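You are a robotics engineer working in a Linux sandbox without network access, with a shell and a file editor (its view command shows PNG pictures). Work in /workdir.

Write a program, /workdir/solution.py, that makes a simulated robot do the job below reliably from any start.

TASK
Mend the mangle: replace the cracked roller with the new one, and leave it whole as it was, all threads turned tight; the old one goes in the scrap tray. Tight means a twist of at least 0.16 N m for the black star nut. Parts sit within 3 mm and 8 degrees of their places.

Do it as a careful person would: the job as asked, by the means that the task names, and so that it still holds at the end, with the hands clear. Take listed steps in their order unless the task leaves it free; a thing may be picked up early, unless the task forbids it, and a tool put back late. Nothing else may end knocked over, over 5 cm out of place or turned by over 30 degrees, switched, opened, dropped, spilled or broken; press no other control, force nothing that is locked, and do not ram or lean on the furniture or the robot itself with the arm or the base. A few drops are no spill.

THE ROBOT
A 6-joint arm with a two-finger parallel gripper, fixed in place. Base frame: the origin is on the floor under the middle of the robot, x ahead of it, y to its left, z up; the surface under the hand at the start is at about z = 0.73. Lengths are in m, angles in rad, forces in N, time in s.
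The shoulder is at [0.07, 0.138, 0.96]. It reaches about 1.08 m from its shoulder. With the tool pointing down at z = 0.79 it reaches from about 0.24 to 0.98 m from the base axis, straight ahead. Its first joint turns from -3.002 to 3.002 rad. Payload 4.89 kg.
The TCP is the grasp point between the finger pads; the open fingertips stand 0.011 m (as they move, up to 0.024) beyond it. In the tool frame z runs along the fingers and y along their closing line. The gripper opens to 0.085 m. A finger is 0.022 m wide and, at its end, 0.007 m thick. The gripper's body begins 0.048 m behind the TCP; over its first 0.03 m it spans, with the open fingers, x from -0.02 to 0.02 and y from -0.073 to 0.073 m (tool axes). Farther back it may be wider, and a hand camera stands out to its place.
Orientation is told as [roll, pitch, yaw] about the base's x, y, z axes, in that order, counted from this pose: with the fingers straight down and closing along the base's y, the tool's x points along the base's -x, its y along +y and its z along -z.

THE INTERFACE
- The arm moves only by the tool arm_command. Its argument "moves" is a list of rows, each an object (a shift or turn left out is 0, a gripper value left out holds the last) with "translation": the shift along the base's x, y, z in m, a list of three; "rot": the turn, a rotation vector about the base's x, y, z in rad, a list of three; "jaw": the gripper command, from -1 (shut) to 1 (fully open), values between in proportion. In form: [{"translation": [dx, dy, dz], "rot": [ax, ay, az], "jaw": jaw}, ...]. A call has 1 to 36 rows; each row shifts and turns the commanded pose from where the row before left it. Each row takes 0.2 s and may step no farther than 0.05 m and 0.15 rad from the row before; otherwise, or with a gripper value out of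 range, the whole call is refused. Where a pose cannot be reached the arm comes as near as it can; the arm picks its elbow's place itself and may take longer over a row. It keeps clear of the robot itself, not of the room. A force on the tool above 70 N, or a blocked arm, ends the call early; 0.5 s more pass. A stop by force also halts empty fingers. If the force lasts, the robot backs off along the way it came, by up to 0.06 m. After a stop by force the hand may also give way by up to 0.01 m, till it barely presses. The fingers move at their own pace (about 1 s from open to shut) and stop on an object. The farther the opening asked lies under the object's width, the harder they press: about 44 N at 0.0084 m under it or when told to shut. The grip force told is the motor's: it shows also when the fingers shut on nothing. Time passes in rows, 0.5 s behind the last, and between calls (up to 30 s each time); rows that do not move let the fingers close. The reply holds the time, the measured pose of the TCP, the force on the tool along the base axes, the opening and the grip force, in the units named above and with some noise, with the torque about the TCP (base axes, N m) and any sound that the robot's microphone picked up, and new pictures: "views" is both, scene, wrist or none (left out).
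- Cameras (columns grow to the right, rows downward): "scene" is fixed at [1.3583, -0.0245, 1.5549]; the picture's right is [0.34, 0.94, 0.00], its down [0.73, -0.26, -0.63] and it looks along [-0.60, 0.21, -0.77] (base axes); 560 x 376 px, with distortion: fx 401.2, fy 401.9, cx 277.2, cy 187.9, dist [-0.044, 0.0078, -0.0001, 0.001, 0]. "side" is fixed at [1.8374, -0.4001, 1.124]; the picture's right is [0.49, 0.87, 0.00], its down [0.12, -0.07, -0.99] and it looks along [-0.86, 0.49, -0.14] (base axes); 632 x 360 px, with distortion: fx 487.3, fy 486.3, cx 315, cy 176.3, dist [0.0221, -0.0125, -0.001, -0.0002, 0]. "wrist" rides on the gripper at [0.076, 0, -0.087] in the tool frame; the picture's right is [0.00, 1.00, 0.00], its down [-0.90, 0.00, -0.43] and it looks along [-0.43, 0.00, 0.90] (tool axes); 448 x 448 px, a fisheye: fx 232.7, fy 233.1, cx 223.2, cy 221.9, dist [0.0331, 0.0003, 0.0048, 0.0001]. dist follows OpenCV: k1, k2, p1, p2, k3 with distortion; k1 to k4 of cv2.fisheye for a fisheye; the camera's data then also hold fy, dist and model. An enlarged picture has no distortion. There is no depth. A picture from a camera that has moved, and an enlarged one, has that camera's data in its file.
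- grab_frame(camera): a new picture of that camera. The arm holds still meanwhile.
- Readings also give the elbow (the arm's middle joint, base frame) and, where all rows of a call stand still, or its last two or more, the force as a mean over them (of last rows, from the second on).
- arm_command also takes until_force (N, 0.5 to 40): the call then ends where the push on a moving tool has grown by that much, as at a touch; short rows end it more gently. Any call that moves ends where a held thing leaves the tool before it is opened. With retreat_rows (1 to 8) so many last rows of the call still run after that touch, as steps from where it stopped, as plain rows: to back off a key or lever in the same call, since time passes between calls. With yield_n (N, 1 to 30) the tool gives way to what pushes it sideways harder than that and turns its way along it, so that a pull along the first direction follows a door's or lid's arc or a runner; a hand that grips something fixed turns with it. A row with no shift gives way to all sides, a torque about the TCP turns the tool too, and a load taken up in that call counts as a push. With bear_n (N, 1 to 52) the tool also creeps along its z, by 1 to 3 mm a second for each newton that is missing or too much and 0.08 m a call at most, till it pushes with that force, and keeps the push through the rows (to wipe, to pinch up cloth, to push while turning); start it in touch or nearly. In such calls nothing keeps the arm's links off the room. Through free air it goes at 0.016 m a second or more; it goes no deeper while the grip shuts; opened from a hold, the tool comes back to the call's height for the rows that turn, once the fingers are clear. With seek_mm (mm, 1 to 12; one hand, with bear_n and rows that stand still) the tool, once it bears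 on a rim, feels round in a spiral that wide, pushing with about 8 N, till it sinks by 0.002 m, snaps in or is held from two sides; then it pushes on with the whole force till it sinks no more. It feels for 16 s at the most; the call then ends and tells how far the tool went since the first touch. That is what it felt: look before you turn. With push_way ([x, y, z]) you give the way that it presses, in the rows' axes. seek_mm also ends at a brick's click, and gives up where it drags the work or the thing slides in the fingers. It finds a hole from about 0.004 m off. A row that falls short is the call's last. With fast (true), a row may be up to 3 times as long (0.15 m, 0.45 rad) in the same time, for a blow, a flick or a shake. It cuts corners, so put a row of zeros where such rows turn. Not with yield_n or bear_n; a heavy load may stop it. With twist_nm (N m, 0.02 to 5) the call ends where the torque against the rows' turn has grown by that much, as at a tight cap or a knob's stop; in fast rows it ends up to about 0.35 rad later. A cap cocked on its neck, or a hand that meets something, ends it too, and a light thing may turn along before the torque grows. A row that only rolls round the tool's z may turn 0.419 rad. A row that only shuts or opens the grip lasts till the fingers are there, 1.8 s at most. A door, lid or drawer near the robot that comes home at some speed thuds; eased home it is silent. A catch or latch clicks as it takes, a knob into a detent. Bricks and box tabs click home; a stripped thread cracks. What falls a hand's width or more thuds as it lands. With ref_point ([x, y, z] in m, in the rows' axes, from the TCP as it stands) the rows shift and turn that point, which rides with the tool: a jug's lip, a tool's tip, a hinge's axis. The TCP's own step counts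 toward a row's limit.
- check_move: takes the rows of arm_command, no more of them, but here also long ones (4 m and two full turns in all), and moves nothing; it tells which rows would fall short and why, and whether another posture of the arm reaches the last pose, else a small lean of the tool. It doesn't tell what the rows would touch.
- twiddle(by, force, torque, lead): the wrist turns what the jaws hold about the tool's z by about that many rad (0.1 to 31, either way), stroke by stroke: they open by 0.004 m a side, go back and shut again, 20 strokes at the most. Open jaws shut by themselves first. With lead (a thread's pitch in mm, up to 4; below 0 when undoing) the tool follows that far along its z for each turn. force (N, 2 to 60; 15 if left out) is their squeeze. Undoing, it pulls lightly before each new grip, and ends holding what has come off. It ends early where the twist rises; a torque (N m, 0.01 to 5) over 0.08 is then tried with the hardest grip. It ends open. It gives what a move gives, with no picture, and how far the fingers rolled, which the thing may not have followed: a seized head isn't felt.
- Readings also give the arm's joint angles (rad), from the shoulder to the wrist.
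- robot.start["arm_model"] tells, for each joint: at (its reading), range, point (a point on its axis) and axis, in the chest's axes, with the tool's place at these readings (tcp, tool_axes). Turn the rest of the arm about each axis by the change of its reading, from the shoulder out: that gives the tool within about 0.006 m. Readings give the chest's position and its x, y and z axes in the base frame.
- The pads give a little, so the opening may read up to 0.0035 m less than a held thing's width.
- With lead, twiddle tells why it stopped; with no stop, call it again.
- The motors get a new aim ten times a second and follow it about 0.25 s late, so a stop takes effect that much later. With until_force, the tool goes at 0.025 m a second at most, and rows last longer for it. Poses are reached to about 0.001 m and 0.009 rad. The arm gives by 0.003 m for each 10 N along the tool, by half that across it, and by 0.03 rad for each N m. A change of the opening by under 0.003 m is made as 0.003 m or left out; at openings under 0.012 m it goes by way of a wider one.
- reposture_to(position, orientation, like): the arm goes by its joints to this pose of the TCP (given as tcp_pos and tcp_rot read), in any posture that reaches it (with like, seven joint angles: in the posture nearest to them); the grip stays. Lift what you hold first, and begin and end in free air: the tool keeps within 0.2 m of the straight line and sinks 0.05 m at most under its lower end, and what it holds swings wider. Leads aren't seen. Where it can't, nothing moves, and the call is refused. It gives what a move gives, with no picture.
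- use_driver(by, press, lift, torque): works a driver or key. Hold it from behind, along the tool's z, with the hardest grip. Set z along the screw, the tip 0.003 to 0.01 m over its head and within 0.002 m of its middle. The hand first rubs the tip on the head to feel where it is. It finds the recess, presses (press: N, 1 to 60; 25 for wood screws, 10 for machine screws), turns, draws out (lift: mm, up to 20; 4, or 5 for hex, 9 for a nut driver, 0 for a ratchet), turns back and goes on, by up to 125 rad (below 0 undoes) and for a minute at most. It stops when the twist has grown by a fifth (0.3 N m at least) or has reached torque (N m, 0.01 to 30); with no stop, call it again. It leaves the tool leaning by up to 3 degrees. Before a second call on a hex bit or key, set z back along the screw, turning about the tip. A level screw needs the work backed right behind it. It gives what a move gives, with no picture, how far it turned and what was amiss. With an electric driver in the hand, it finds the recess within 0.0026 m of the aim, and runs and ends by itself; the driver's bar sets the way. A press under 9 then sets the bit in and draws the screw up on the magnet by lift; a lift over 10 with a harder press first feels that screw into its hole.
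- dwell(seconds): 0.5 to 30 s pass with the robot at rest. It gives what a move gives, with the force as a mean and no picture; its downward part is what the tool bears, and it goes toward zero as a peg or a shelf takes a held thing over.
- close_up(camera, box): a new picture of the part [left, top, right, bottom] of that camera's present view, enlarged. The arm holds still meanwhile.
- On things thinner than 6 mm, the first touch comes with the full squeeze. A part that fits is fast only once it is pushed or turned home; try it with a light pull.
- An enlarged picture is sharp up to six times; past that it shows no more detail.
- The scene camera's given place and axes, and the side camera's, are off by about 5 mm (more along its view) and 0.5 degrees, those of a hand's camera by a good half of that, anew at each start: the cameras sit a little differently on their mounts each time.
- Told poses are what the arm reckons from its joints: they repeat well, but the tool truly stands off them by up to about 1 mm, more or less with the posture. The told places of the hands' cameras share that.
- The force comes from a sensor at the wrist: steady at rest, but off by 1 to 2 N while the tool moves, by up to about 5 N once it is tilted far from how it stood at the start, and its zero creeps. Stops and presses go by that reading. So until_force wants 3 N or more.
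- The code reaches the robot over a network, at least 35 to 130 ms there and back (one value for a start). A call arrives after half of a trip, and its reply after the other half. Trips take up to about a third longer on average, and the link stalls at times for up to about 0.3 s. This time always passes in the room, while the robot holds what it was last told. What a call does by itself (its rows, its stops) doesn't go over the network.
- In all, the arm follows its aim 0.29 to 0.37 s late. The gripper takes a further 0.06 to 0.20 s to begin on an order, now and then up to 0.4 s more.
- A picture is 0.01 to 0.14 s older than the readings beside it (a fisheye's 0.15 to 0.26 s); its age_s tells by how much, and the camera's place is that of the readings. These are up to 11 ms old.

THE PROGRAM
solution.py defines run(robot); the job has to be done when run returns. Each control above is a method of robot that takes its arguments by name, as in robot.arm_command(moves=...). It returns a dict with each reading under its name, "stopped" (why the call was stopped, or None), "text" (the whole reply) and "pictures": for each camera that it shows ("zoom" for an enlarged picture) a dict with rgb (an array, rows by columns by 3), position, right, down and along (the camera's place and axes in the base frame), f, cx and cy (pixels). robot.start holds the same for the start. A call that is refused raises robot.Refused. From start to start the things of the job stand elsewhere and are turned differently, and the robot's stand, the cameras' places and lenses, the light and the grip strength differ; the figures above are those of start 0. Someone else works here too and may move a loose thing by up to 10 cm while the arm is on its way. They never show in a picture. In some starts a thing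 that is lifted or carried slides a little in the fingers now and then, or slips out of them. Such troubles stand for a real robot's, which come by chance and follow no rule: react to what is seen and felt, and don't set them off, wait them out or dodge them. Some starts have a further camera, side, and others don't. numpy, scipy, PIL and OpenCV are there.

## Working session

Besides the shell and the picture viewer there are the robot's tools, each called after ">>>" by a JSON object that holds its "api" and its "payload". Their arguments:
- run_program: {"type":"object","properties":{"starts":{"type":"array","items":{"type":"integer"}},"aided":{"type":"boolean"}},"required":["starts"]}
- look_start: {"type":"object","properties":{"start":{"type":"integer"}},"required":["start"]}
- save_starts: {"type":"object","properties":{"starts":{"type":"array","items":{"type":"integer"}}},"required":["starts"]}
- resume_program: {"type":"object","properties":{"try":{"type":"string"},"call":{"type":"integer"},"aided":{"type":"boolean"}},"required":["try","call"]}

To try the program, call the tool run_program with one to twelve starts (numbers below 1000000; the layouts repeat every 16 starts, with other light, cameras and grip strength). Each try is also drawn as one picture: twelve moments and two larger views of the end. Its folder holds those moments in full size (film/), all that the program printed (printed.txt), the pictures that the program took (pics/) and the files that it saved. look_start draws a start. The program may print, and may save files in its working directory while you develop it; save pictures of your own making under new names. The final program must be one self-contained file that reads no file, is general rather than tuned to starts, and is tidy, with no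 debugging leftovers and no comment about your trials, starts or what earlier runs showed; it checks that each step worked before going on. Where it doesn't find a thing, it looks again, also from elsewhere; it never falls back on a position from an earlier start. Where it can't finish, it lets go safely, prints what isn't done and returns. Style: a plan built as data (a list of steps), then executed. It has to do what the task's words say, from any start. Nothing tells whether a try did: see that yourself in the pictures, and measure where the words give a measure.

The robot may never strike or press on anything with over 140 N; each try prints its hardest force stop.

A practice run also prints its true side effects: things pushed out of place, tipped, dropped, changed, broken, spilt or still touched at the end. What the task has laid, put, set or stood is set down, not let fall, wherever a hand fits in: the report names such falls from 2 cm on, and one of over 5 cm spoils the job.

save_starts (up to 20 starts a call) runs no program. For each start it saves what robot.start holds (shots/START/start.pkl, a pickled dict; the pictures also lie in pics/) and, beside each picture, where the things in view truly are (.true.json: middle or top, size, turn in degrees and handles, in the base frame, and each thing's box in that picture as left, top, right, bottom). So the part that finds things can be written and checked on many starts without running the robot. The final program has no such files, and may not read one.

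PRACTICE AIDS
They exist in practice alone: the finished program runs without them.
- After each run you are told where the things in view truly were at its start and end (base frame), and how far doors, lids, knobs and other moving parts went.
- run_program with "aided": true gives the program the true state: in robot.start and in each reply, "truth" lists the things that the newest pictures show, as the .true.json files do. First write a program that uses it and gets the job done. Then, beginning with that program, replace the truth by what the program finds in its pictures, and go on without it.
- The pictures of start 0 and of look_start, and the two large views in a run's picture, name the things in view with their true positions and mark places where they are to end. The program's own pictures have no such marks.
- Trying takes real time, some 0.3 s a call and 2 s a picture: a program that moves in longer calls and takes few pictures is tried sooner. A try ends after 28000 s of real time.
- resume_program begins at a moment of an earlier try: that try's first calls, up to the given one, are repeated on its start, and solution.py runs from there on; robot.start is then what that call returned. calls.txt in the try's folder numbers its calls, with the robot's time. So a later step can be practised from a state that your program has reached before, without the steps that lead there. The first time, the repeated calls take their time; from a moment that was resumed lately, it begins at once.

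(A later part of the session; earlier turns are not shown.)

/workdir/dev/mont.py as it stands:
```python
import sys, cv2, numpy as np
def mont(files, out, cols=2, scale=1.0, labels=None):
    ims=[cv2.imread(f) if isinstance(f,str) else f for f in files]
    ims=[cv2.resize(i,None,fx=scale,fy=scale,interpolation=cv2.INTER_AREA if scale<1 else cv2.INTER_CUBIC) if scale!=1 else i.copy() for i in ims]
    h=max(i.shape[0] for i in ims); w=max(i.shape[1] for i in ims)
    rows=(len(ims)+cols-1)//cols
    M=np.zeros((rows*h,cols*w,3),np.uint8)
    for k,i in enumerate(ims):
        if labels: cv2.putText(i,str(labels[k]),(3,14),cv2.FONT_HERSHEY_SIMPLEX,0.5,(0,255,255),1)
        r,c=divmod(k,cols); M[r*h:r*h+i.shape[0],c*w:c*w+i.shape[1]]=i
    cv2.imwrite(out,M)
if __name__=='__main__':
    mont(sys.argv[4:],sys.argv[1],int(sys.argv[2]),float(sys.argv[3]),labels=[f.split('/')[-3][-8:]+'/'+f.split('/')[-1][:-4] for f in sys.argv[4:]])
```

```bash
cd /workdir; cut -c1-200 runs/005_start5/printed.txt | sed 's/| t [0-9.]* //; s/stop None//' | head -150
```

```text
grip 0.0500 p [0.764, 0.0599, 0.9006] rot [0.0, 0.002, 0.002] F [0.6, 0.4, -0.4] M [-0.06, 0.1, -0.01] w 0.05 0.0 q6 -0.106 
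go [0.8847 0.1605 0.9   ] p [0.8849, 0.1602, 0.8994] rot [-0.002, 0.004, 0.002] F [0.5, -0.1, -0.1] M [0.01, 0.07, 0.0] w 0.05 0.2 q6 0.03 
go [0.8847 0.1605 0.9   ] p [0.8845, 0.1603, 0.9008] rot [0.005, -0.005, -0.007] F [0.4, 0.3, -0.1] M [-0.05, 0.07, -0.01] w 0.05 0.0 q6 0.038 
go [0.8847 0.1605 0.9   ] p [0.8844, 0.1606, 0.9005] rot [-0.005, 0.0, 1.573] F [0.7, 0.2, -0.3] M [-0.03, 0.11, -0.01] w 0.05 0.1 q6 -1.541 
go [0.8847 0.1605 0.9   ] p [0.8843, 0.1609, 0.9007] rot [0.002, 0.007, 2.901] F [0.8, 0.2, -0.2] M [-0.03, 0.12, -0.01] w 0.05 0.0 q6 -2.868 
go [0.8847 0.1605 0.9   ] p [0.8845, 0.1608, 0.9003] rot [-0.005, -0.002, 0.002] F [0.2, 0.2, -0.1] M [-0.03, 0.03, 0.0] w 0.05 0.1 q6 0.031 
go [0.8847 0.1605 0.9   ] p [0.8845, 0.1606, 0.9002] rot [0.004, -0.002, -1.573] F [0.4, -0.2, -0.1] M [0.03, 0.06, -0.01] w 0.05 0.0 q6 1.606 
go [0.8847 0.1605 0.9   ] p [0.8846, 0.1606, 0.9002] rot [0.004, -0.002, -2.6] F [0.4, 0.0, -0.2] M [0.0, 0.04, -0.01] w 0.05 0.0 q6 2.635 
go [0.8847 0.1605 0.864 ] p [0.8848, 0.1604, 0.8637] rot [-0.007, 0.005, -2.599] F [0.5, 0.4, -0.3] M [-0.05, 0.07, 0.0] w 0.05 0.0 q6 2.628 
go [0.8847 0.1605 0.864 ] p [0.8845, 0.1606, 0.8645] rot [0.004, -0.002, -2.599] F [0.4, 0.2, -0.2] M [-0.03, 0.07, -0.01] w 0.05 0.1 q6 2.632 
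grip 0.0000 p [0.8845, 0.1607, 0.8646] rot [0.004, -0.002, -2.599] F [0.4, 0.4, 0.0] M [-0.03, 0.08, -0.01] w 0.03 43.5 q6 2.632 
grip 0.0400 p [0.8845, 0.1607, 0.8647] rot [0.004, -0.002, -2.599] F [0.7, 0.4, -0.3] M [-0.05, 0.11, -0.01] w 0.0409 0.1 q6 2.632 
go [0.8847 0.1605 0.864 ] p [0.8846, 0.1609, 0.8637] rot [0.004, -0.004, -2.401] F [0.6, 0.1, -0.5] M [-0.02, 0.09, -0.01] w 0.0409 0.0 q6 2.435 
grip 0.0000 p [0.8847, 0.1609, 0.8637] rot [0.004, -0.004, -2.401] F [0.9, -0.4, -0.1] M [0.0, 0.07, 0.02] w 0.0293 44.0 q6 2.435 
grip 0.0400 p [0.8847, 0.1609, 0.8637] rot [0.004, -0.002, -2.401] F [0.5, 0.4, -0.4] M [-0.07, 0.07, -0.01] w 0.0401 0.0 q6 2.435 
go [0.8847 0.1605 0.864 ] p [0.8849, 0.1608, 0.8638] rot [-0.003, 0.0, -2.204] F [0.3, 0.3, -0.1] M [-0.05, 0.06, 0.0] w 0.0401 0.1 q6 2.238 
grip 0.0000 p [0.8848, 0.1609, 0.864] rot [-0.003, 0.0, -2.204] F [0.5, 0.4, 0.3] M [-0.08, 0.08, -0.01] w 0.0296 43.9 q6 2.238 
grip 0.0400 p [0.8848, 0.1609, 0.864] rot [-0.003, 0.0, -2.206] F [0.6, 0.5, -0.4] M [-0.08, 0.09, -0.01] w 0.0405 0.1 q6 2.238 
go [0.8847 0.1605 0.864 ] p [0.8846, 0.1591, 0.8642] rot [-0.002, 0.002, -1.997] F [0.1, 0.2, -0.5] M [-0.03, 0.03, -0.02] w 0.0405 0.1 q6 2.026 
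grip 0.0000 p [0.8842, 0.1594, 0.8642] rot [-0.003, 0.002, -1.997] F [-1.6, 1.0, -0.4] M [-0.01, 0.05, 0.03] w 0.0296 43.4 q6 2.026 
grip 0.0400 p [0.8842, 0.1596, 0.8633] rot [-0.003, 0.002, -1.997] F [0.1, 0.4, 0.0] M [-0.05, 0.03, 0.0] w 0.0405 0.2 q6 2.026 
go [0.8847 0.1605 0.864 ] p [0.8851, 0.1603, 0.8651] rot [0.002, -0.003, -1.8] F [0.4, 0.0, -0.6] M [0.01, 0.07, -0.02] w 0.0405 0.1 q6 1.831 
grip 0.0000 p [0.8846, 0.1605, 0.864] rot [0.0, -0.003, -1.8] F [-1.5, 0.2, 0.0] M [0.01, 0.07, -0.03] w 0.0293 43.3 q6 1.833 
grip 0.0400 p [0.8855, 0.1608, 0.8641] rot [0.002, 0.0, -1.799] F [0.2, 0.1, 0.0] M [-0.01, 0.04, -0.01] w 0.0401 0.0 q6 1.833 
go [0.8847 0.1605 0.864 ] p [0.8848, 0.1605, 0.8646] rot [0.002, 0.0, -2.604] F [0.4, 0.3, -0.2] M [-0.05, 0.07, -0.01] w 0.0401 0.1 q6 2.637 
grip 0.0000 p [0.8847, 0.1607, 0.8647] rot [0.002, 0.0, -2.604] F [-0.2, 1.1, 0.2] M [-0.03, 0.06, -0.01] w 0.03 43.8 q6 2.637 
  crack p [0.8847, 0.1607, 0.8647] rot [0.002, 0.0, -2.581] F [0.5, 0.6, -0.6] M [-0.06, 0.1, -0.04] w 0.03 43.7 q6 2.615 
  crack p [0.8847, 0.1607, 0.8647] rot [0.002, 0.0, -2.564] F [0.1, 0.4, -0.2] M [-0.06, 0.04, -0.04] w 0.03 43.8 q6 2.597 
  crack p [0.8847, 0.1607, 0.8648] rot [0.002, 0.0, -2.539] F [0.2, 0.5, -0.4] M [-0.06, 0.04, -0.04] w 0.03 43.9 q6 2.573 
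  crack p [0.8847, 0.1607, 0.8648] rot [0.002, 0.0, -2.524] F [0.3, 0.1, -0.2] M [-0.01, 0.04, -0.04] w 0.03 43.5 q6 2.555 
  crack p [0.8847, 0.1607, 0.8648] rot [0.002, 0.0, -2.503] F [0.3, -0.3, -0.4] M [0.03, 0.05, -0.05] w 0.03 44.2 q6 2.534 
  crack p [0.8847, 0.1607, 0.8648] rot [0.002, 0.0, -2.482] F [0.0, 0.0, -0.5] M [0.0, 0.01, -0.04] w 0.03 43.9 q6 2.513 
stroke p [0.8845, 0.1608, 0.8658] rot [0.002, 0.001, 2.718] F [0.3, 0.1, -0.3] M [-0.04, 0.06, -0.04] w 0.03 43.8 q6 -2.684 
     black star nut [0.645, 0.0, 0.738] -149.0 0
     black star nut [0.885, 0.16, 0.847] -55.0 0
pull p [0.8845, 0.1608, 0.8658] rot [0.002, 0.001, 2.718] F [0.5, 0.1, -5.3] M [-0.04, 0.01, 0.02] w 0.03 43.6 q6 -2.684 
grip 0.0400 p [0.8845, 0.1609, 0.8659] rot [0.002, 0.001, 2.718] F [0.6, 0.6, -0.7] M [-0.1, 0.08, -0.01] w 0.0409 0.1 q6 -2.684 
grip 0.0000 p [0.8847, 0.1609, 0.8659] rot [-0.002, -0.002, -2.484] F [1.2, -0.3, 0.0] M [-0.07, 0.06, -0.03] w 0.03 43.8 q6 2.517 
stroke p [0.8848, 0.1607, 0.8668] rot [-0.002, 0.003, 2.718] F [0.2, 0.7, -0.3] M [-0.11, 0.02, -0.05] w 0.03 43.3 q6 -2.684 
     black star nut [0.645, 0.0, 0.738] -149.0 0
     black star nut [0.885, 0.16, 0.848] -117.0 0
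pull p [0.8848, 0.1607, 0.8668] rot [-0.002, 0.003, 2.716] F [0.5, 0.4, -5.0] M [-0.07, 0.02, 0.0] w 0.03 43.9 q6 -2.684 
grip 0.0400 p [0.8848, 0.1607, 0.8669] rot [-0.002, 0.003, 2.716] F [0.1, 0.5, -0.1] M [-0.07, 0.02, -0.02] w 0.0409 0.0 q6 -2.684 
grip 0.0000 p [0.8845, 0.1606, 0.867] rot [0.0, 0.0, -2.48] F [0.5, 0.4, 0.4] M [-0.06, 0.09, -0.04] w 0.0296 44.2 q6 2.513 
stroke p [0.8846, 0.161, 0.868] rot [0.002, 0.002, 2.723] F [0.1, -0.1, -0.4] M [-0.01, 0.09, -0.05] w 0.0296 43.4 q6 -2.69 
     black star nut [0.645, 0.0, 0.738] -149.0 0
     black star nut [0.885, 0.16, 0.849] -179.0 0
pull p [0.8846, 0.161, 0.868] rot [0.002, 0.002, 2.723] F [0.5, 0.3, -5.4] M [-0.06, 0.05, -0.01] w 0.0296 43.7 q6 -2.69 
grip 0.0400 p [0.8846, 0.161, 0.8681] rot [0.0, 0.002, 2.723] F [0.4, 0.5, -0.5] M [-0.06, 0.06, -0.02] w 0.0405 0.1 q6 -2.69 
grip 0.0000 p [0.8847, 0.1611, 0.8689] rot [0.0, 0.002, -2.482] F [1.1, 0.1, -0.3] M [-0.07, 0.11, -0.02] w 0.0296 44.1 q6 2.515 
stroke p [0.8848, 0.1606, 0.8699] rot [0.0, 0.002, 2.721] F [0.7, 0.3, -0.3] M [-0.05, 0.09, -0.04] w 0.0296 43.5 q6 -2.688 
     black star nut [0.645, 0.0, 0.738] -149.0 0
     black star nut [0.885, 0.16, 0.85] 119.0 0
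pull p [0.8848, 0.1606, 0.87] rot [0.0, 0.002, 2.721] F [0.6, 0.3, -4.8] M [-0.07, 0.05, -0.01] w 0.0296 44.1 q6 -2.688 
grip 0.0400 p [0.8848, 0.1606, 0.87] rot [0.0, 0.002, 2.721] F [0.8, 0.3, -0.4] M [-0.04, 0.13, -0.02] w 0.0405 0.0 q6 -2.688 
grip 0.0000 p [0.8848, 0.1608, 0.87] rot [0.002, -0.002, -2.482] F [0.2, 0.4, 0.0] M [-0.04, 0.05, -0.03] w 0.0296 43.8 q6 2.515 
stroke p [0.885, 0.1609, 0.8711] rot [0.0, 0.0, 2.719] F [0.9, 0.1, 0.0] M [-0.02, 0.08, -0.05] w 0.0296 43.6 q6 -2.688 
     black star nut [0.645, 0.0, 0.738] -149.0 0
     black star nut [0.885, 0.16, 0.851] 57.0 0
pull p [0.885, 0.1609, 0.8712] rot [0.002, 0.0, 2.719] F [0.9, 0.2, -5.2] M [-0.05, 0.05, 0.01] w 0.0296 43.8 q6 -2.686 
grip 0.0400 p [0.885, 0.161, 0.8712] rot [0.0, 0.0, 2.719] F [0.7, 0.4, -0.3] M [-0.06, 0.1, -0.02] w 0.0405 0.0 q6 -2.686 
grip 0.0000 p [0.885, 0.1611, 0.8714] rot [0.0, 0.0, -2.484] F [0.1, 0.2, -0.3] M [0.0, 0.03, -0.03] w 0.0293 43.8 q6 2.515 
stroke p [0.8847, 0.1605, 0.8723] rot [0.0, 0.002, 2.721] F [0.5, -0.1, -0.3] M [0.02, 0.05, -0.04] w 0.0293 43.7 q6 -2.688 
     black star nut [0.645, 0.0, 0.738] -149.0 0
     black star nut [0.885, 0.16, 0.853] -5.0 0
pull p [0.8847, 0.1605, 0.8723] rot [0.0, 0.002, 2.723] F [0.4, -0.2, -5.1] M [0.01, 0.01, -0.02] w 0.0293 43.5 q6 -2.69 
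grip 0.0400 p [0.8848, 0.1605, 0.8724] rot [0.0, 0.002, 2.723] F [0.2, -0.2, -0.5] M [0.02, 0.03, -0.02] w 0.0405 0.0 q6 -2.69 
grip 0.0000 p [0.8847, 0.1607, 0.8726] rot [0.002, 0.0, -2.483] F [0.2, 0.6, -0.2] M [-0.05, 0.03, 0.0] w 0.0293 43.7 q6 2.517 
stroke p [0.8848, 0.1606, 0.8738] rot [0.0, 0.002, 2.721] F [1.0, 0.1, -0.6] M [0.0, 0.08, -0.04] w 0.0293 43.3 q6 -2.688 
     black star nut [0.645, 0.0, 0.738] -149.0 0
     black star nut [0.885, 0.16, 0.854] -67.0 0
pull p [0.8848, 0.1606, 0.8738] rot [0.001, 0.0, 2.721] F [1.0, -0.2, -5.1] M [0.01, 0.04, 0.02] w 0.0293 44.1 q6 -2.688 
grip 0.0400 p [0.8848, 0.1606, 0.8738] rot [0.001, 0.002, 2.721] F [0.3, 0.0, -0.5] M [0.0, 0.05, -0.02] w 0.0401 0.1 q6 -2.688 
grip 0.0000 p [0.8847, 0.1607, 0.8738] rot [0.0, 0.0, -2.482] F [0.1, 0.1, -0.5] M [0.03, 0.06, 0.01] w 0.0289 43.7 q6 2.513 
stroke p [0.8846, 0.161, 0.8749] rot [0.003, 0.0, 2.719] F [-0.2, 0.0, -0.2] M [0.01, -0.03, 0.0] w 0.0289 44.1 q6 -2.686 
     black star nut [0.645, 0.0, 0.738] -149.0 0
     black star nut [0.884, 0.161, 0.855] -129.0 0
pull p [0.8846, 0.161, 0.8771] rot [0.003, 0.0, 2.721] F [0.1, 0.3, -0.8] M [-0.03, 0.01, -0.02] w 0.0289 43.9 q6 -2.688 
real 164.90807604789734
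go [0.8846 0.161  0.9071] p [0.8847, 0.1611, 0.9072] rot [0.003, 0.0, 2.721] F [0.4, -0.1, -0.4] M [0.03, 0.05, -0.02] w 0.0289 44.4 q6 -2.688 
go [0.8847 0.1611 0.9072] p [0.8847, 0.1612, 0.9076] rot [0.0, 0.0, 1.304] F [0.3, 0.2, -0.2] M [-0.02, 0.05, -0.01] w 0.0289 44.1 q6 -1.271 
go [0.8847 0.1612 0.9076] p [0.885, 0.1607, 0.9071] rot [-0.007, 0.0, -0.005] F [0.3, 0.2, -0.5] M [-0.02, 0.04, -0.02] w 0.0289 43.5 q6 0.038 
go [0.72 0.   0.9 ] p [0.7192, -0.0006, 0.8992] rot [0.005, 0.002, -0.001] F [0.8, -0.3, -0.5] M [0.05, 0.14, -0.02] w 0.0289 43.6 q6 -0.204 
go [0.72 0.   0.77] p [0.7207, -0.0, 0.7705] rot [-0.003, 0.002, -0.002] F [0.4, 0.1, -0.5] M [0.0, 0.07, 0.0] w 0.0289 43.9 q6 -0.201 
go [0.72  0.    0.745] p [0.7205, 0.0007, 0.7582] rot [0.002, -0.004, 0.004] F [0.3, 0.1, 0.4] M [-0.01, 0.08, 0.01] w 0.0289 43.8 q6 -0.208 stop stopped in row 1: the force on the tool chan
grip 0.0500 p [0.7205, 0.0007, 0.7582] rot [0.002, -0.004, 0.004] F [0.5, 0.0, -0.3] M [0.0, 0.08, 0.01] w 0.05 0.0 q6 -0.208 
go [0.7205 0.0007 0.8082] p [0.72, 0.0004, 0.8082] rot [0.002, -0.005, 0.004] F [0.6, 0.2, -0.5] M [-0.01, 0.09, -0.04] w 0.05 0.1 q6 -0.208 
go [0.72 0.   0.92] p [0.7201, 0.0005, 0.9198] rot [-0.005, -0.002, -0.005] F [0.9, -0.3, -0.6] M [0.07, 0.14, -0.03] w 0.05 0.1 q6 -0.197 
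go [0.8847 0.1605 0.9   ] p [0.8849, 0.1596, 0.9003] rot [0.002, 0.007, 0.004] F [0.7, 0.5, -0.7] M [-0.07, 0.09, -0.01] w 0.05 0.0 q6 0.026 
go [0.7647 0.1605 0.9   ] p [0.7643, 0.1604, 0.9] rot [-0.005, -0.002, 0.003] F [1.1, 0.1, -0.3] M [-0.01, 0.15, -0.02] w 0.05 0.1 q6 0.035 
go [0.7647 0.1605 0.851 ] p [0.7646, 0.1606, 0.851] rot [0.007, -0.002, -0.003] F [0.4, 0.2, -0.2] M [-0.01, 0.05, -0.01] w 0.05 0.0 q6 0.038 
grip 0.0000 p [0.7648, 0.1616, 0.8512] rot [0.005, -0.003, -0.003] F [0.5, -1.0, -0.6] M [-0.03, 0.04, 0.01] w 0.0283 43.4 q6 0.04 
go [0.7648 0.1616 0.9012] p [0.765, 0.1617, 0.9002] rot [0.007, -0.003, -0.004] F [0.3, -0.4, -1.0] M [0.05, 0.04, -0.03] w 0.0279 43.8 q6 0.04 
     wooden spring bar [0.764, 0.162, 0.881] 0.0 2
go [0.76 0.06 0.9 ] p [0.7601, 0.0593, 0.9] rot [0.002, 0.005, -0.003] F [0.5, 0.4, -0.9] M [-0.06, 0.07, -0.01] w 0.0279 43.9 q6 -0.105 
go [0.76 0.06 0.77] p [0.7599, 0.0598, 0.7697] rot [-0.002, -0.005, 0.004] F [0.7, 0.1, -1.2] M [-0.02, 0.09, 0.0] w 0.0279 43.5 q6 -0.11 
go [0.76  0.06  0.745] p [0.7601, 0.0604, 0.7559] rot [0.0, -0.005, 0.004] F [0.4, -0.2, 0.0] M [0.04, -0.1, -0.01] w 0.0279 43.7 q6 -0.108 stop stopped in row 1: the force on the tool chang
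grip 0.0500 p [0.7601, 0.0604, 0.7559] rot [0.0, -0.003, 0.004] F [0.3, -0.2, -0.3] M [0.03, 0.04, 0.01] w 0.05 0.1 q6 -0.108 
go [0.7601 0.0604 0.8059] p [0.76, 0.0605, 0.806] rot [0.0, -0.005, 0.004] F [0.4, 0.2, -1.0] M [-0.03, 0.05, -0.02] w 0.05 0.0 q6 -0.108 
     wooden spring bar [0.759, 0.06, 0.736] 0.0 0
go [0.76 0.06 0.9 ] p [0.7597, 0.0596, 0.8998] rot [0.002, 0.005, -0.005] F [-0.4, 0.0, -0.7] M [-0.02, -0.04, -0.03] w 0.05 0.0 q6 -0.101 
go [0.6697 0.1605 0.89  ] p [0.6697, 0.1602, 0.89] rot [-0.007, 0.0, 0.002] F [0.0, 0.2, -0.4] M [-0.02, -0.02, -0.02] w 0.05 0.1 q6 0.044 
     pressure block [0.67, 0.162, 0.813] 0.0 4
     pressure block [0.86, 0.161, 0.812] 0.0 4
go [0.7457 0.1605 0.89  ] p [0.746, 0.1608, 0.8901] rot [0.002, 0.007, 0.002] F [0.2, 0.1, -1.1] M [-0.03, 0.03, 0.0] w 0.05 0.1 q6 0.037 
go [0.6697 0.1605 0.89  ] p [0.6695, 0.1607, 0.8898] rot [0.0, -0.008, 0.002] F [0.7, 0.4, -0.5] M [-0.03, 0.13, -0.01] w 0.05 0.1 q6 0.042 
go [0.6697 0.1605 0.839 ] p [0.6697, 0.1608, 0.8388] rot [0.0, -0.004, -0.007] F [0.5, 0.0, -0.2] M [0.0, 0.09, 0.0] w 0.05 0.1 q6 0.051 
grip 0.0000 p [0.6697, 0.1607, 0.8389] rot [0.002, 0.005, -0.007] F [0.6, -0.1, -0.7] M [0.03, 0.08, -0.02] w 0.0319 43.8 q6 0.049 
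go [0.6697 0.1607 0.8889] p [0.6693, 0.1606, 0.8887] rot [0.002, 0.005, -0.007] F [0.5, 0.1, -1.1] M [-0.01, 0.08, -0.03] w 0.0319 44.2 q6 0.049 
go [ 0.71 -0.05  0.89] p [0.7103, -0.0503, 0.8899] rot [-0.003, 0.0, 0.001] F [0.1, 0.1, -0.9] M [0.0, 0.03, 0.0] w 0.0319 43.7 q6 -0.284 
go [ 0.71 -0.05  0.78] p [0.7098, -0.0495, 0.7801] rot [0.002, -0.005, 0.004] F [0.4, -0.1, -0.8] M [0.03, 0.05, 0.0] w 0.0319 44.1 q6 -0.286 
go [ 0.71  -0.05   0.745] p [0.7103, -0.0494, 0.7688] rot [0.002, -0.005, 0.004] F [0.3, 0.3, -0.3] M [-0.05, 0.04, 0.01] w 0.0319 43.5 q6 -0.286 stop stopped in row 1: the force on the tool
grip 0.0500 p [0.7102, -0.0494, 0.7688] rot [0.002, -0.005, 0.004] F [0.2, 0.0, -0.4] M [0.01, 0.03, 0.01] w 0.05 0.0 q6 -0.286 
go [ 0.7102 -0.0494  0.7988] p [0.7095, -0.05, 0.799] rot [0.002, -0.005, 0.004] F [0.2, -0.4, -0.6] M [0.05, 0.03, -0.02] w 0.05 0.1 q6 -0.288 
     pressure block [0.71, -0.05, 0.743] 0.0 0
     pressure block [0.86, 0.161, 0.812] 0.0 1
go [ 0.71 -0.05  0.89] p [0.7102, -0.049, 0.8897] rot [-0.003, 0.0, -0.007] F [0.5, -0.2, -0.9] M [0.04, 0.07, -0.04] w 0.05 0.0 q6 -0.276 
go [0.8597 0.1605 0.89  ] p [0.8593, 0.1604, 0.8894] rot [-0.002, 0.007, 0.0] F [-0.1, 0.0, -1.0] M [0.01, -0.02, -0.02] w 0.05 0.1 q6 0.033 
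     pressure block [0.71, -0.05, 0.743] 0.0 0
     pressure block [0.86, 0.161, 0.812] 0.0 1
go [0.8597 0.1605 0.89  ] p [0.8603, 0.1593, 0.8904] rot [0.005, -0.002, 0.0] F [0.4, -0.2, -1.1] M [0.01, 0.04, -0.02] w 0.05 0.0 q6 0.03 
go [0.8597 0.1605 0.839 ] p [0.8594, 0.1609, 0.8386] rot [0.005, -0.002, 0.0] F [0.5, 0.0, -0.6] M [0.03, 0.07, 0.0] w 0.05 0.0 q6 0.031 
grip 0.0000 p [0.8594, 0.1609, 0.8395] rot [0.0, -0.005, 0.0] F [0.6, 0.0, -0.8] M [-0.02, 0.07, 0.01] w 0.0319 43.8 q6 0.033 
go [0.8594 0.1609 0.8895] p [0.8594, 0.1612, 0.8884] rot [0.0, -0.005, 0.0] F [0.5, 0.0, -1.0] M [0.0, 0.07, -0.03] w 0.0319 44.1 q6 0.033 
go [ 0.81 -0.05  0.89] p [0.8095, -0.0509, 0.89] rot [-0.003, 0.0, 0.0] F [0.7, 0.3, -0.7] M [-0.06, 0.11, -0.01] w 0.0319 44.1 q6 -0.246 
go [ 0.81 -0.05  0.78] p [0.8108, -0.0491, 0.7795] rot [0.002, 0.0, 0.002] F [0.5, 0.0, -1.1] M [0.0, 0.06, 0.0] w 0.0319 43.7 q6 -0.246 
go [ 0.81  -0.05   0.745] p [0.8109, -0.0494, 0.7702] rot [0.002, 0.0, 0.002] F [0.6, 0.0, 0.0] M [0.01, 0.11, 0.0] w 0.0319 43.8 q6 -0.246 stop stopped in row 1: the force on the tool chang
grip 0.0500 p [0.8109, -0.0494, 0.7702] rot [0.002, 0.0, 0.002] F [0.6, 0.0, -0.5] M [-0.01, 0.08, -0.01] w 0.05 0.1 q6 -0.246 
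go [ 0.8109 -0.0494  0.8002] p [0.8104, -0.0495, 0.8003] rot [0.002, 0.0, 0.002] F [0.2, 0.3, -0.4] M [-0.03, 0.03, -0.03] w 0.05 0.0 q6 -0.246 
     pressure block [0.71, -0.05, 0.743] 0.0 0
     pressure block [0.811, -0.05, 0.743] 0.0 0
go [ 0.81 -0.05  0.89] p [0.8098, -0.0501, 0.8898] rot [0.002, -0.002, 0.0] F [0.3, -0.7, -1.0] M [0.09, 0.05, -0.01] w 0.05 0.0 q6 -0.248 
go [0.7647 0.1605 0.89  ] p [0.7646, 0.1609, 0.89] rot [-0.005, 0.005, 0.0] F [0.7, -0.1, -0.6] M [0.03, 0.09, 0.0] w 0.05 0.0 q6 0.038 
     cracked roller [0.765, 0.161, 0.79] 0.0 2
     mangle [0.787, 0.161, 0.795] 0.0 0
go [0.7447 0.1605 0.89  ] p [0.7449, 0.1604, 0.8894] rot [0.003, -0.002, 0.0] F [0.7, 0.0, -0.4] M [0.01, 0.09, -0.02] w 0.05 0.0 q6 0.037 
go [0.7647 0.1605 0.89  ] p [0.7649, 0.1604, 0.89] rot [0.001, 0.0, 0.0] F [0.4, -0.1, -0.2] M [-0.01, 0.06, -0.02] w 0.05 0.0 q6 0.035 
go [0.7647 0.1605 0.803 ] p [0.7646, 0.1603, 0.8028] rot [0.001, 0.0, 0.0] F [0.5, 0.2, -0.6] M [-0.02, 0.07, 0.02] w 0.05 0.0 q6 0.035 
grip 0.0000 p [0.7645, 0.1604, 0.8032] rot [-0.002, 0.004, 0.0] F [-1.1, 0.0, 1.2] M [0.06, 0.16, 0.0] w 0.0296 43.3 q6 0.037 
go [0.7645 0.1604 0.8882] p [0.7646, 0.1601, 0.8878] rot [-0.002, 0.005, 0.0] F [1.0, 0.2, -3.7] M [-0.02, 0.13, -0.02] w 0.0296 43.7 q6 0.037 
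     cracked roller [0.765, 0.16, 0.874] 0.0 0
go [0.51 0.52 0.89] p [0.5109, 0.5188, 0.8897] rot [-0.002, -0.002, -0.995] F [0.7, -0.1, -3.6] M [0.02, 0.1, -0.01] w 0.0296 43.5 q6 1.655 
go [0.51 0.52 0.78] p [0.5089, 0.5214, 0.7808] rot [-0.002, -0.002, -0.995] F [0.7, -0.7, -3.1] M [0.11, 0.09, 0.01] w 0.0296 43.8 q6 1.66 
go [0.51  0.52  0.745] p [0.5099, 0.5203, 0.7598] rot [-0.002, -0.002, -0.995] F [0.6, 0.2, -3.5] M [-0.03, 0.08, -0.01] w 0.0296 44.3 q6 1.656 stop stopped in row 1: the force on the tool c
grip 0.0450 p [0.5099, 0.5203, 0.7598] rot [-0.002, -0.002, -0.995] F [0.5, 0.2, -0.9] M [-0.02, 0.07, 0.0] w 0.0448 0.0 q6 1.656 
go [0.5099 0.5203 0.8798] p [0.5096, 0.5202, 0.8793] rot [-0.002, -0.002, -0.995] F [0.5, -0.3, -0.7] M [0.05, 0.07, -0.01] w 0.0448 0.0 q6 1.656 
     cracked roller [0.509, 0.52, 0.749] -57.0 0
grip 0.0850 p [0.5096, 0.5202, 0.8795] rot [-0.002, -0.002, -0.995] F [0.6, 0.1, -0.8] M [0.0, 0.09, -0.01] w 0.0847 0.1 q6 1.656 
go [0.7647 0.1605 0.89  ] p [0.765, 0.16, 0.8903] rot [0.003, 0.003, -0.002] F [0.7, 0.2, -0.9] M [-0.05, 0.11, -0.02] w 0.0847 0.0 q6 0.037 
go [0.7457 0.1605 0.89  ] p [0.7451, 0.1609, 0.8902] rot [0.004, 0.0, 0.004] F [0.2, 0.0, -0.3] M [0.01, 0.03, -0.01] w 0.0847 0.1 q6 0.035 
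```

```bash
cd /workdir
cat > dev/snaps.py <<'EOF'
import sys,pickle,cv2
from mont import mont
run=sys.argv[1]; out=sys.argv[2]; cols=int(sys.argv[3]); sc=float(sys.argv[4])
names=sys.argv[5:]
mont([pickle.load(open(f'runs/{run}/snap_{n}.pkl','rb'))['pic']['rgb'][:,:,::-1] for n in names],out,cols,sc,labels=names)
EOF
python3 dev/snaps.py 005_start5 dev/m.png 4 1 heldnut nut_table barhole heldbar blk-1 blktop heldblk-1 blk_table-1 roller_in_top heldroller bare_top-1 bare_top1
```

```text
(no output)
```

View /workdir/dev/m.png

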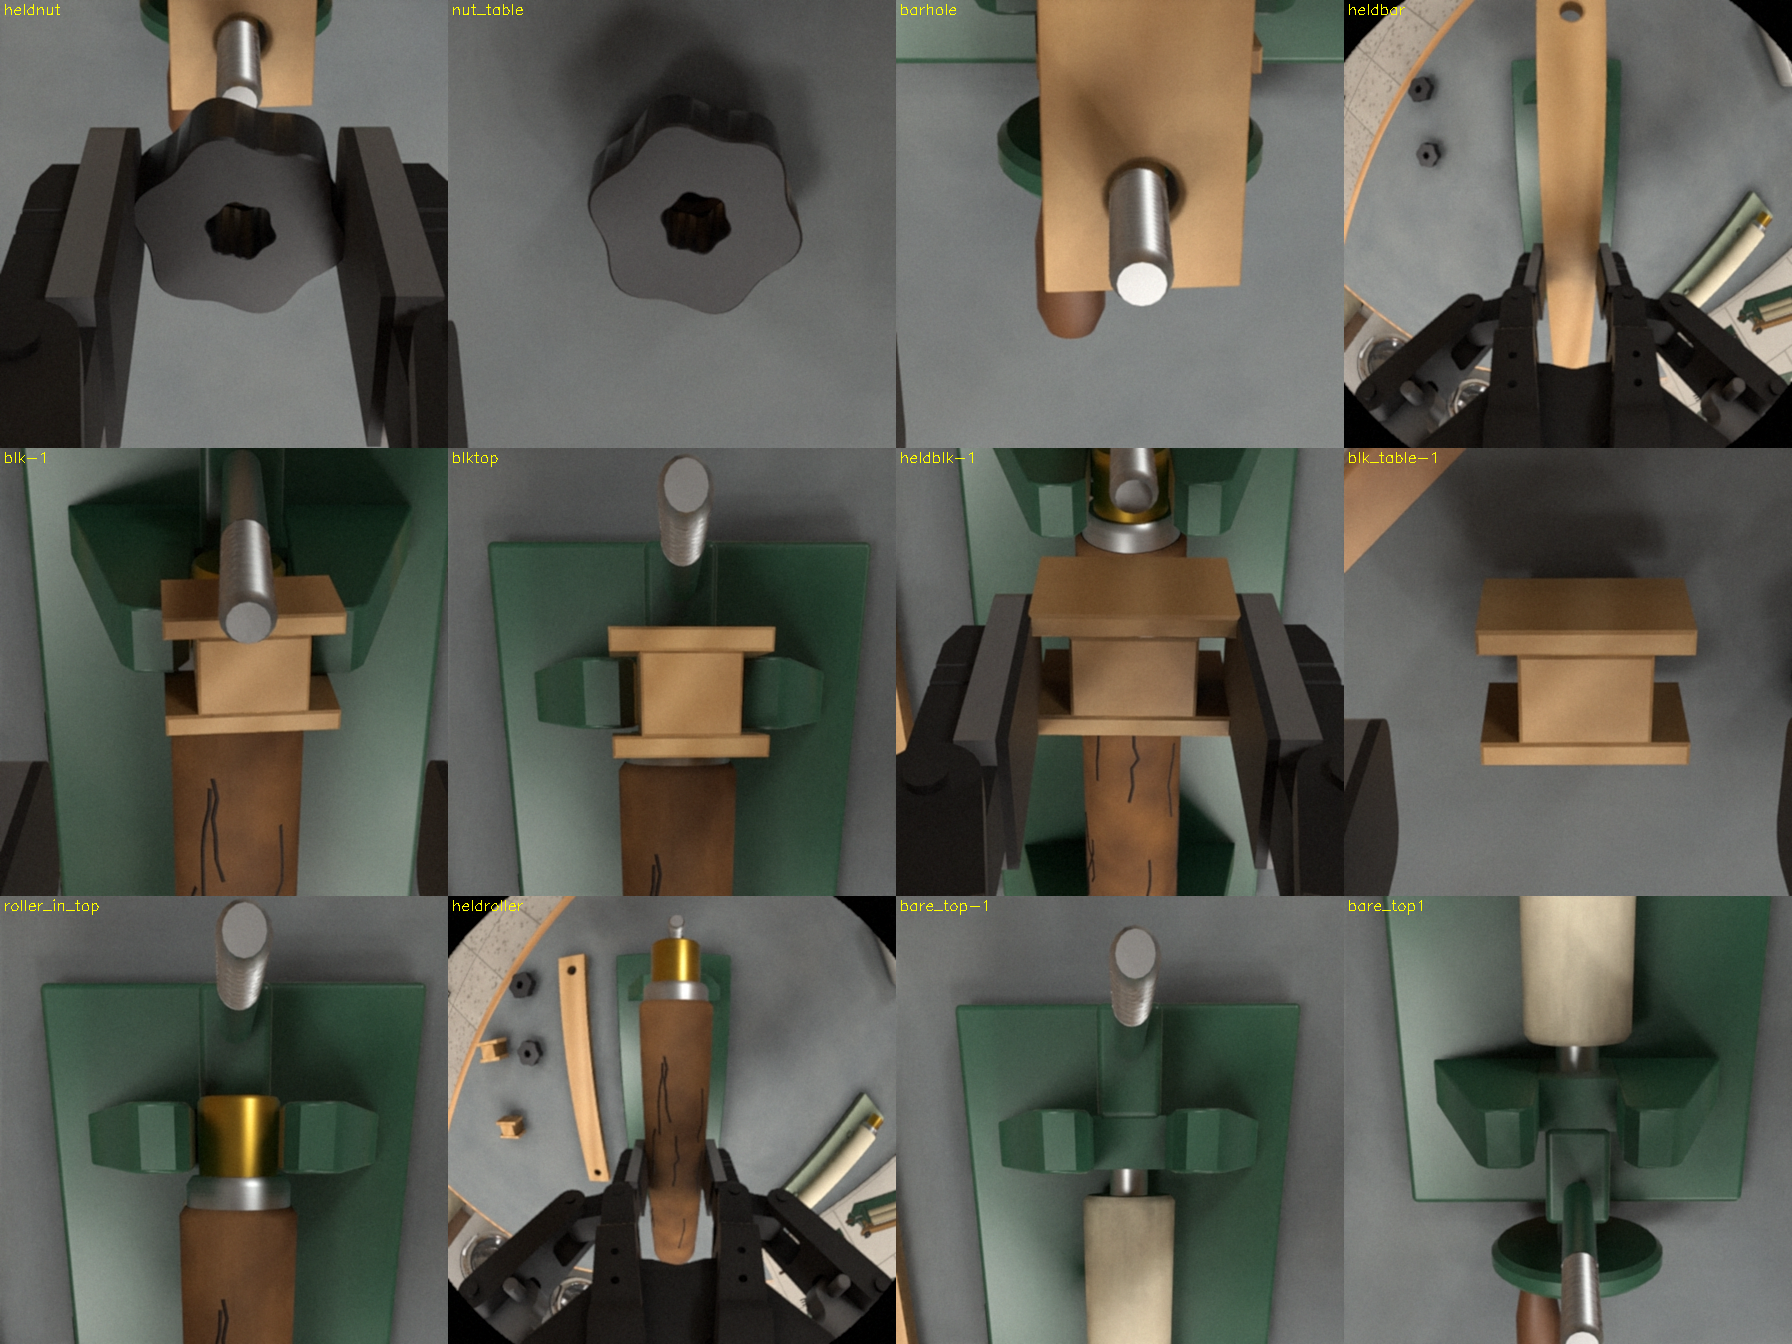

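```bash
cd /workdir && cat > dev/vis.py <<'EOF'
import cv2
import numpy as np
from scipy.spatial import ConvexHull
from scipy.spatial.transform import Rotation

X, Y, Z = np.eye(3)


def turn(vector):
    return Rotation.from_rotvec(vector).as_matrix()


def unit(v):
    return v / np.maximum(np.linalg.norm(v, axis=-1, keepdims=True), 1e-12)


class Pose:
    """A place p and axes R."""

    def __init__(self, p, R=None):
        self.p = np.array(p, float)
        self.R = np.eye(3) if R is None else np.array(R, float)

    @staticmethod
    def flat(x, y, z, yaw):
        return Pose([x, y, z], turn(yaw * Z))

    @property
    def yaw(self):
        return np.arctan2(self.R[1, 0], self.R[0, 0])

    def __call__(self, points):
        return np.asarray(points) @ self.R.T + self.p

    def __mul__(self, other):
        return Pose(self(other.p), self.R @ other.R)

    def inv(self):
        return Pose(-self.R.T @ self.p, self.R.T)

    def nudged(self, d):
        """Shifted by d[:3] and turned by d[3:], both in its own axes."""
        return self * Pose(d[:3], turn(d[3:]))


class Shape:
    """A rigid thing made of convex pieces: what it hides and which edges it shows."""

    def __init__(self, pitch=0.002):
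        self.pitch = pitch
        self.hulls, self.rods = [], []
        self.points, self.tangents = np.zeros((0, 3)), np.zeros((0, 3))

    def line(self, a, b):
        n = max(1, int(np.linalg.norm(b - a) / self.pitch + 0.37))
        along = (np.arange(n)[:, None] + 0.5) / n
        self.points = np.vstack([self.points, a + along * (b - a)])
        self.tangents = np.vstack([self.tangents, np.tile(unit(b - a), (n, 1))])

    def loop(self, corners):
        for a, b in zip(corners, np.roll(corners, -1, 0)):
            self.line(a, b)
        return self

    def hull(self, corners):
        self.hulls.append(np.unique(ConvexHull(corners).equations.round(6), axis=0))
        return self

    def prism(self, outline, lift, edges=True):
        outline = np.array(outline, float)
        if edges:
            self.loop(outline).loop(outline + lift)
            for corner in outline:
                self.line(corner, corner + lift)
        return self.hull(np.vstack([outline, outline + lift]))

    def box(self, xs, ys, zs, edges=True):
        foot = [(xs[i], ys[j], zs[0]) for i, j in ((0, 0), (1, 0), (1, 1), (0, 1))]
        return self.prism(foot, (zs[1] - zs[0]) * Z, edges)

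    def rod(self, a, b, radius, edges=True):
        a, b = np.array(a, float), np.array(b, float)
        rims = [circle(end, b - a, radius) for end in (a, b)]
        if edges:
            self.loop(rims[0]).loop(rims[1])
            self.rods.append((a, b, radius))
        return self.hull(np.vstack(rims))

    def edges(self, eye):
        """Edge points and their directions, with the outlines of round pieces as seen from eye."""
        points, tangents = [self.points], [self.tangents]
        for a, b, radius in self.rods:
            axis = unit(b - a)
            off = (eye - a) - ((eye - a) @ axis) * axis
            cos = min(radius / max(np.linalg.norm(off), 1e-9), 1.0)
            n = max(1, int(np.linalg.norm(b - a) / self.pitch + 0.37))
            spine = a + (np.arange(n)[:, None] + 0.5) / n * (b - a)
            for side in (-1, 1):
                points.append(spine + radius * (cos * unit(off) + side * np.sqrt(1 - cos ** 2) * np.cross(axis, unit(off))))
                tangents.append(np.tile(axis, (n, 1)))
        return np.vstack(points), np.vstack(tangents)

    def hides(self, eye, points, slack=0.0003):
        hidden = np.zeros(len(points), bool)
        for planes in self.hulls:
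            start = planes[:, :3] @ eye + planes[:, 3] + slack
            rate = (points - eye) @ planes[:, :3].T
            rate = np.where(np.abs(rate) < 1e-12, 1e-12, rate)
            cross = -start / rate
            enter = np.where(rate < 0, cross, 0).max(1)
            leave = np.where(rate > 0, cross, 1).min(1)
            hidden |= np.maximum(enter, 0) < np.minimum(leave, 1)
        return hidden


def circle(centre, axis, radius, n=24):
    axis = unit(np.array(axis, float))
    u = unit(np.cross(axis, Y if abs(axis[1]) < 0.9 else X))
    angles = np.arange(n)[:, None] * 2 * np.pi / n
    return np.array(centre) + np.reshape(radius, (-1, 1)) * (np.cos(angles) * u + np.sin(angles) * np.cross(axis, u))


class View:
    """One picture and its camera."""

    def __init__(self, picture, fix=np.zeros(6)):
        self.rgb = np.asarray(picture['rgb'], np.float32)
        self.smooth = cv2.GaussianBlur(self.rgb, (0, 0), 0.8)
        self.told = Pose(picture['position'], Rotation.from_matrix(
            np.array([picture['right'], picture['down'], picture['along']]).T).as_matrix())
        self.camera = self.told.nudged(fix)
        self.focal = np.array([picture['f'], picture.get('fy', picture['f'])])
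        self.centre = np.array([picture['cx'], picture['cy']])
        self.dist = picture.get('dist')
        self.fisheye = picture.get('model') == 'fisheye'
        self.blockers = []

    def project(self, points, camera=None):
        v = (camera or self.camera).inv()(points)
        if self.fisheye:
            r = np.maximum(np.hypot(v[..., 0], v[..., 1]), 1e-9)
            angle = np.minimum(np.arctan2(r, v[..., 2]), 1.5)
            k = self.dist
            s = angle ** 2
            xy = v[..., :2] * (angle * (1 + s * (k[0] + s * (k[1] + s * (k[2] + s * k[3])))) / r)[..., None]
        else:
            xy = np.clip(v[..., :2] / np.maximum(v[..., 2:], 1e-3), -1.5, 1.5)
            if self.dist is not None:
                k1, k2, p1, p2, k3 = self.dist
                x, y = xy[..., 0], xy[..., 1]
                s = x * x + y * y
                gain = 1 + s * (k1 + s * (k2 + s * k3))
                xy = np.stack([x * gain + 2 * p1 * x * y + p2 * (s + 2 * x * x),
                               y * gain + p1 * (s + 2 * y * y) + 2 * p2 * x * y], -1)
        return xy * self.focal + self.centre

    def inside(self, uv, margin=2):
        h, w = self.rgb.shape[:2]
        ok = (uv[..., 0] >= margin) & (uv[..., 0] < w - 1 - margin) & (uv[..., 1] >= margin) & (uv[..., 1] < h - 1 - margin)
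        if self.fisheye:
            ok &= np.linalg.norm(uv - self.centre, axis=-1) < 0.57 * w - margin
        return ok

    def sees(self, points, others=()):
        seen = self.inside(self.project(points))
        for shape, pose in list(others) + self.blockers:
            back = pose.inv()
            seen[seen] = ~shape.hides(back(self.camera.p), back(points[seen]))
        return seen

    def sample(self, uv, image=None):
        uv = uv.astype(np.float32)
        return cv2.remap(self.smooth if image is None else image, uv[..., 0], uv[..., 1], cv2.INTER_LINEAR,
                         borderMode=cv2.BORDER_REPLICATE)

    def trace(self, shape, pose, reach, others=()):
        """For each visible edge point: the picture's edge within reach (m) of it, and how clear that edge is."""
        points, tangents = shape.edges(pose.inv()(self.camera.p))
        world = pose(points)
        uv = self.project(world)
        along = (self.project(world + 1e-4 * tangents @ pose.R.T) - uv) / 1e-4
        scale = self.focal[0] / np.linalg.norm(world - self.camera.p, axis=1)
        keep = self.sees(world, [(shape, pose)] + list(others)) & (np.linalg.norm(along, axis=1) > 0.25 * scale)
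        index = np.flatnonzero(keep)
        if not keep.any():
            return None
        uv, along, scale = uv[keep], unit(along[keep]), scale[keep]
        across = along[:, ::-1] * [1, -1]
        span = np.maximum(reach * scale, 1.5)
        steps = np.arange(-np.ceil(span.max()) - 1.5, np.ceil(span.max()) + 1.6, 0.5)
        line = uv[:, None] + steps[:, None] * across[:, None]
        profile = sum(self.sample(line + k * along[:, None]) for k in (-1.2, 0, 1.2)) / 3
        slope = np.linalg.norm(profile[:, 2:] - profile[:, :-2], axis=2) / np.sqrt(profile[:, 1:-1].mean(2) / 100 + 0.15)
        before, peak, after = slope[:, :-2], slope[:, 1:-1], slope[:, 2:]
        offset = steps[2:-2] + 0.25 * (after - before) / np.maximum(2 * peak - before - after, 1e-6)
        clear = peak ** 2 / (peak ** 2 + 6.0 ** 2)
        merit = np.where((peak >= before) & (peak > after) & (np.abs(offset) <= span[:, None]),
                         clear * np.sqrt(peak) * np.exp(-(offset / span[:, None]) ** 2 * 1.5), 0)
        best = (np.arange(len(uv)), merit.argmax(1))
        hit = merit[best] > 0
        shift = np.where(hit, offset[best], 0)
        return dict(index=index, points=points[keep], across=across, found=uv + shift[:, None] * across,
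                    weight=np.where(hit, clear[best], 0), span=span, shift=shift)
EOF
cat > dev/geo.py <<'EOF'
# offline geometry fit
import sys,pickle; sys.path.insert(0,'dev')
from vis import *
from mont import mont
np.set_printoptions(precision=4,suppress=True,linewidth=160)
G=dict(bx=.135,by=.055,bz=.008, cx0=.088,cx1=.102,ci=.011,cz=.085,czi=.079,ct0=.015,ct1=.021,cf=.04, sx=.12,sr=.004,sz=.13,st=.003,
  lr=.015,lz=.03,lx=.08, barx=.135,bary=.014,barz0=.096,barz1=.108,hole=.0055, nr=.01405,na=.00095,nz0=.108,nz1=.124,
  kx=.0115,ky=.016,kxi=.008,kyi=.01,kz=.026,kfz0=.004,kfz1=.026, rr=.015,rx=.08,cr=.0125,cxx=.086,jr=.01,jx=.104,nh=.004)
def frame(g):
    s=Shape(0.003).box((-g['bx'],g['bx']),(-g['by'],g['by']),(0,g['bz']))
    for e in (-1,1):
        for k in (-1,1):
            x=e*g['cx0']
            s.prism([(x,k*y,z) for y,z in ((g['ci'],g['bz']),(g['cf'],g['bz']),(g['ct1'],g['cz']),(g['ct0'],g['cz']),(g['ci'],g['czi']))],e*(g['cx1']-g['cx0'])*X)
        s.rod((e*g['sx'],0,.05),(e*g['sx'],0,g['sz']-.001),g['sr']); s.loop(circle((e*g['sx'],0,g['sz']),Z,g['st']))
        s.box(sorted((e*.1,e*.128)),(-.008,.008),(.008,.048),False)
    s.rod((-g['lx'],0,g['lz']),(g['lx'],0,g['lz']),g['lr'])
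    s.rod((.139,0,.03),(.147,0,.03),.027,False)
    return s
def bar(g):
    s=Shape().box((-g['barx'],g['barx']),(-g['bary'],g['bary']),(-.006,.006))
    for e in (-1,1): s.loop(circle((e*.12,0,.006),Z,g['hole']))
    return s
def nut(g):
    a=np.arange(48)*2*np.pi/48; r=g['nr']+g['na']*np.cos(6*a)
    o=np.c_[r*np.cos(a),r*np.sin(a),0*a+.008]
    return Shape().loop(o).loop(o*[g['nh']/g['nr'],g['nh']/g['nr'],1]).rod((0,0,-.008),(0,0,.008),.0135,False)
def block(g):
    s=Shape(0.001).box((-g['kxi'],g['kxi']),(-g['kyi'],g['kyi']),(-.013,g['kz']-.013))
    for e in (-1,1): s.box(sorted((e*g['kxi'],e*g['kx'])),(-g['ky'],g['ky']),(g['kfz0']-.013,g['kfz1']-.013))
    return s
def roller(g):
    s=Shape().rod((-g['rx'],0,0),(g['rx'],0,0),g['rr'])
    for e in (-1,1): s.rod((e*g['rx'],0,0),(e*g['cxx'],0,0),g['cr']).rod((e*g['cxx'],0,0),(e*g['jx'],0,0),g['jr'])
    return s
def load(run,n,fix=np.zeros(6)):
    d=pickle.load(open(f'runs/{run}/snap_{n}.pkl','rb')); v=View(d['pic'],fix); v.tool=Pose(d['p'],d['R']); v.w=d['w']; v.name=n; return v
def draw(v,items,sc=2):
    im=cv2.resize(v.rgb[:,:,::-1].astype(np.uint8),None,fx=sc,fy=sc,interpolation=cv2.INTER_CUBIC)
    for sh,po in items:
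        p,t=sh.edges(po.inv()(v.camera.p)); w=po(p); w=w[v.sees(w,items)]
        for u in v.project(w): cv2.circle(im,tuple(np.round(((u+.5)*sc-.5)*8).astype(int)),8,(255,0,255),-1,cv2.LINE_AA,3)
    return im
EOF
cat > dev/g1.py <<'EOF'
exec(open('dev/geo.py').read())
M=Pose.flat(.7647,.1605,.73,0)
ims=[]
for n in ['bare','bare_top-1','bare_top1','cal0','calw1','calw2']:
    v=load('005_start5',n); ims.append(draw(v,[(frame(G),M)],1.4))
mont(ims,'dev/m.png',3)
EOF
python3 dev/g1.py
```

```text
(no output)
```

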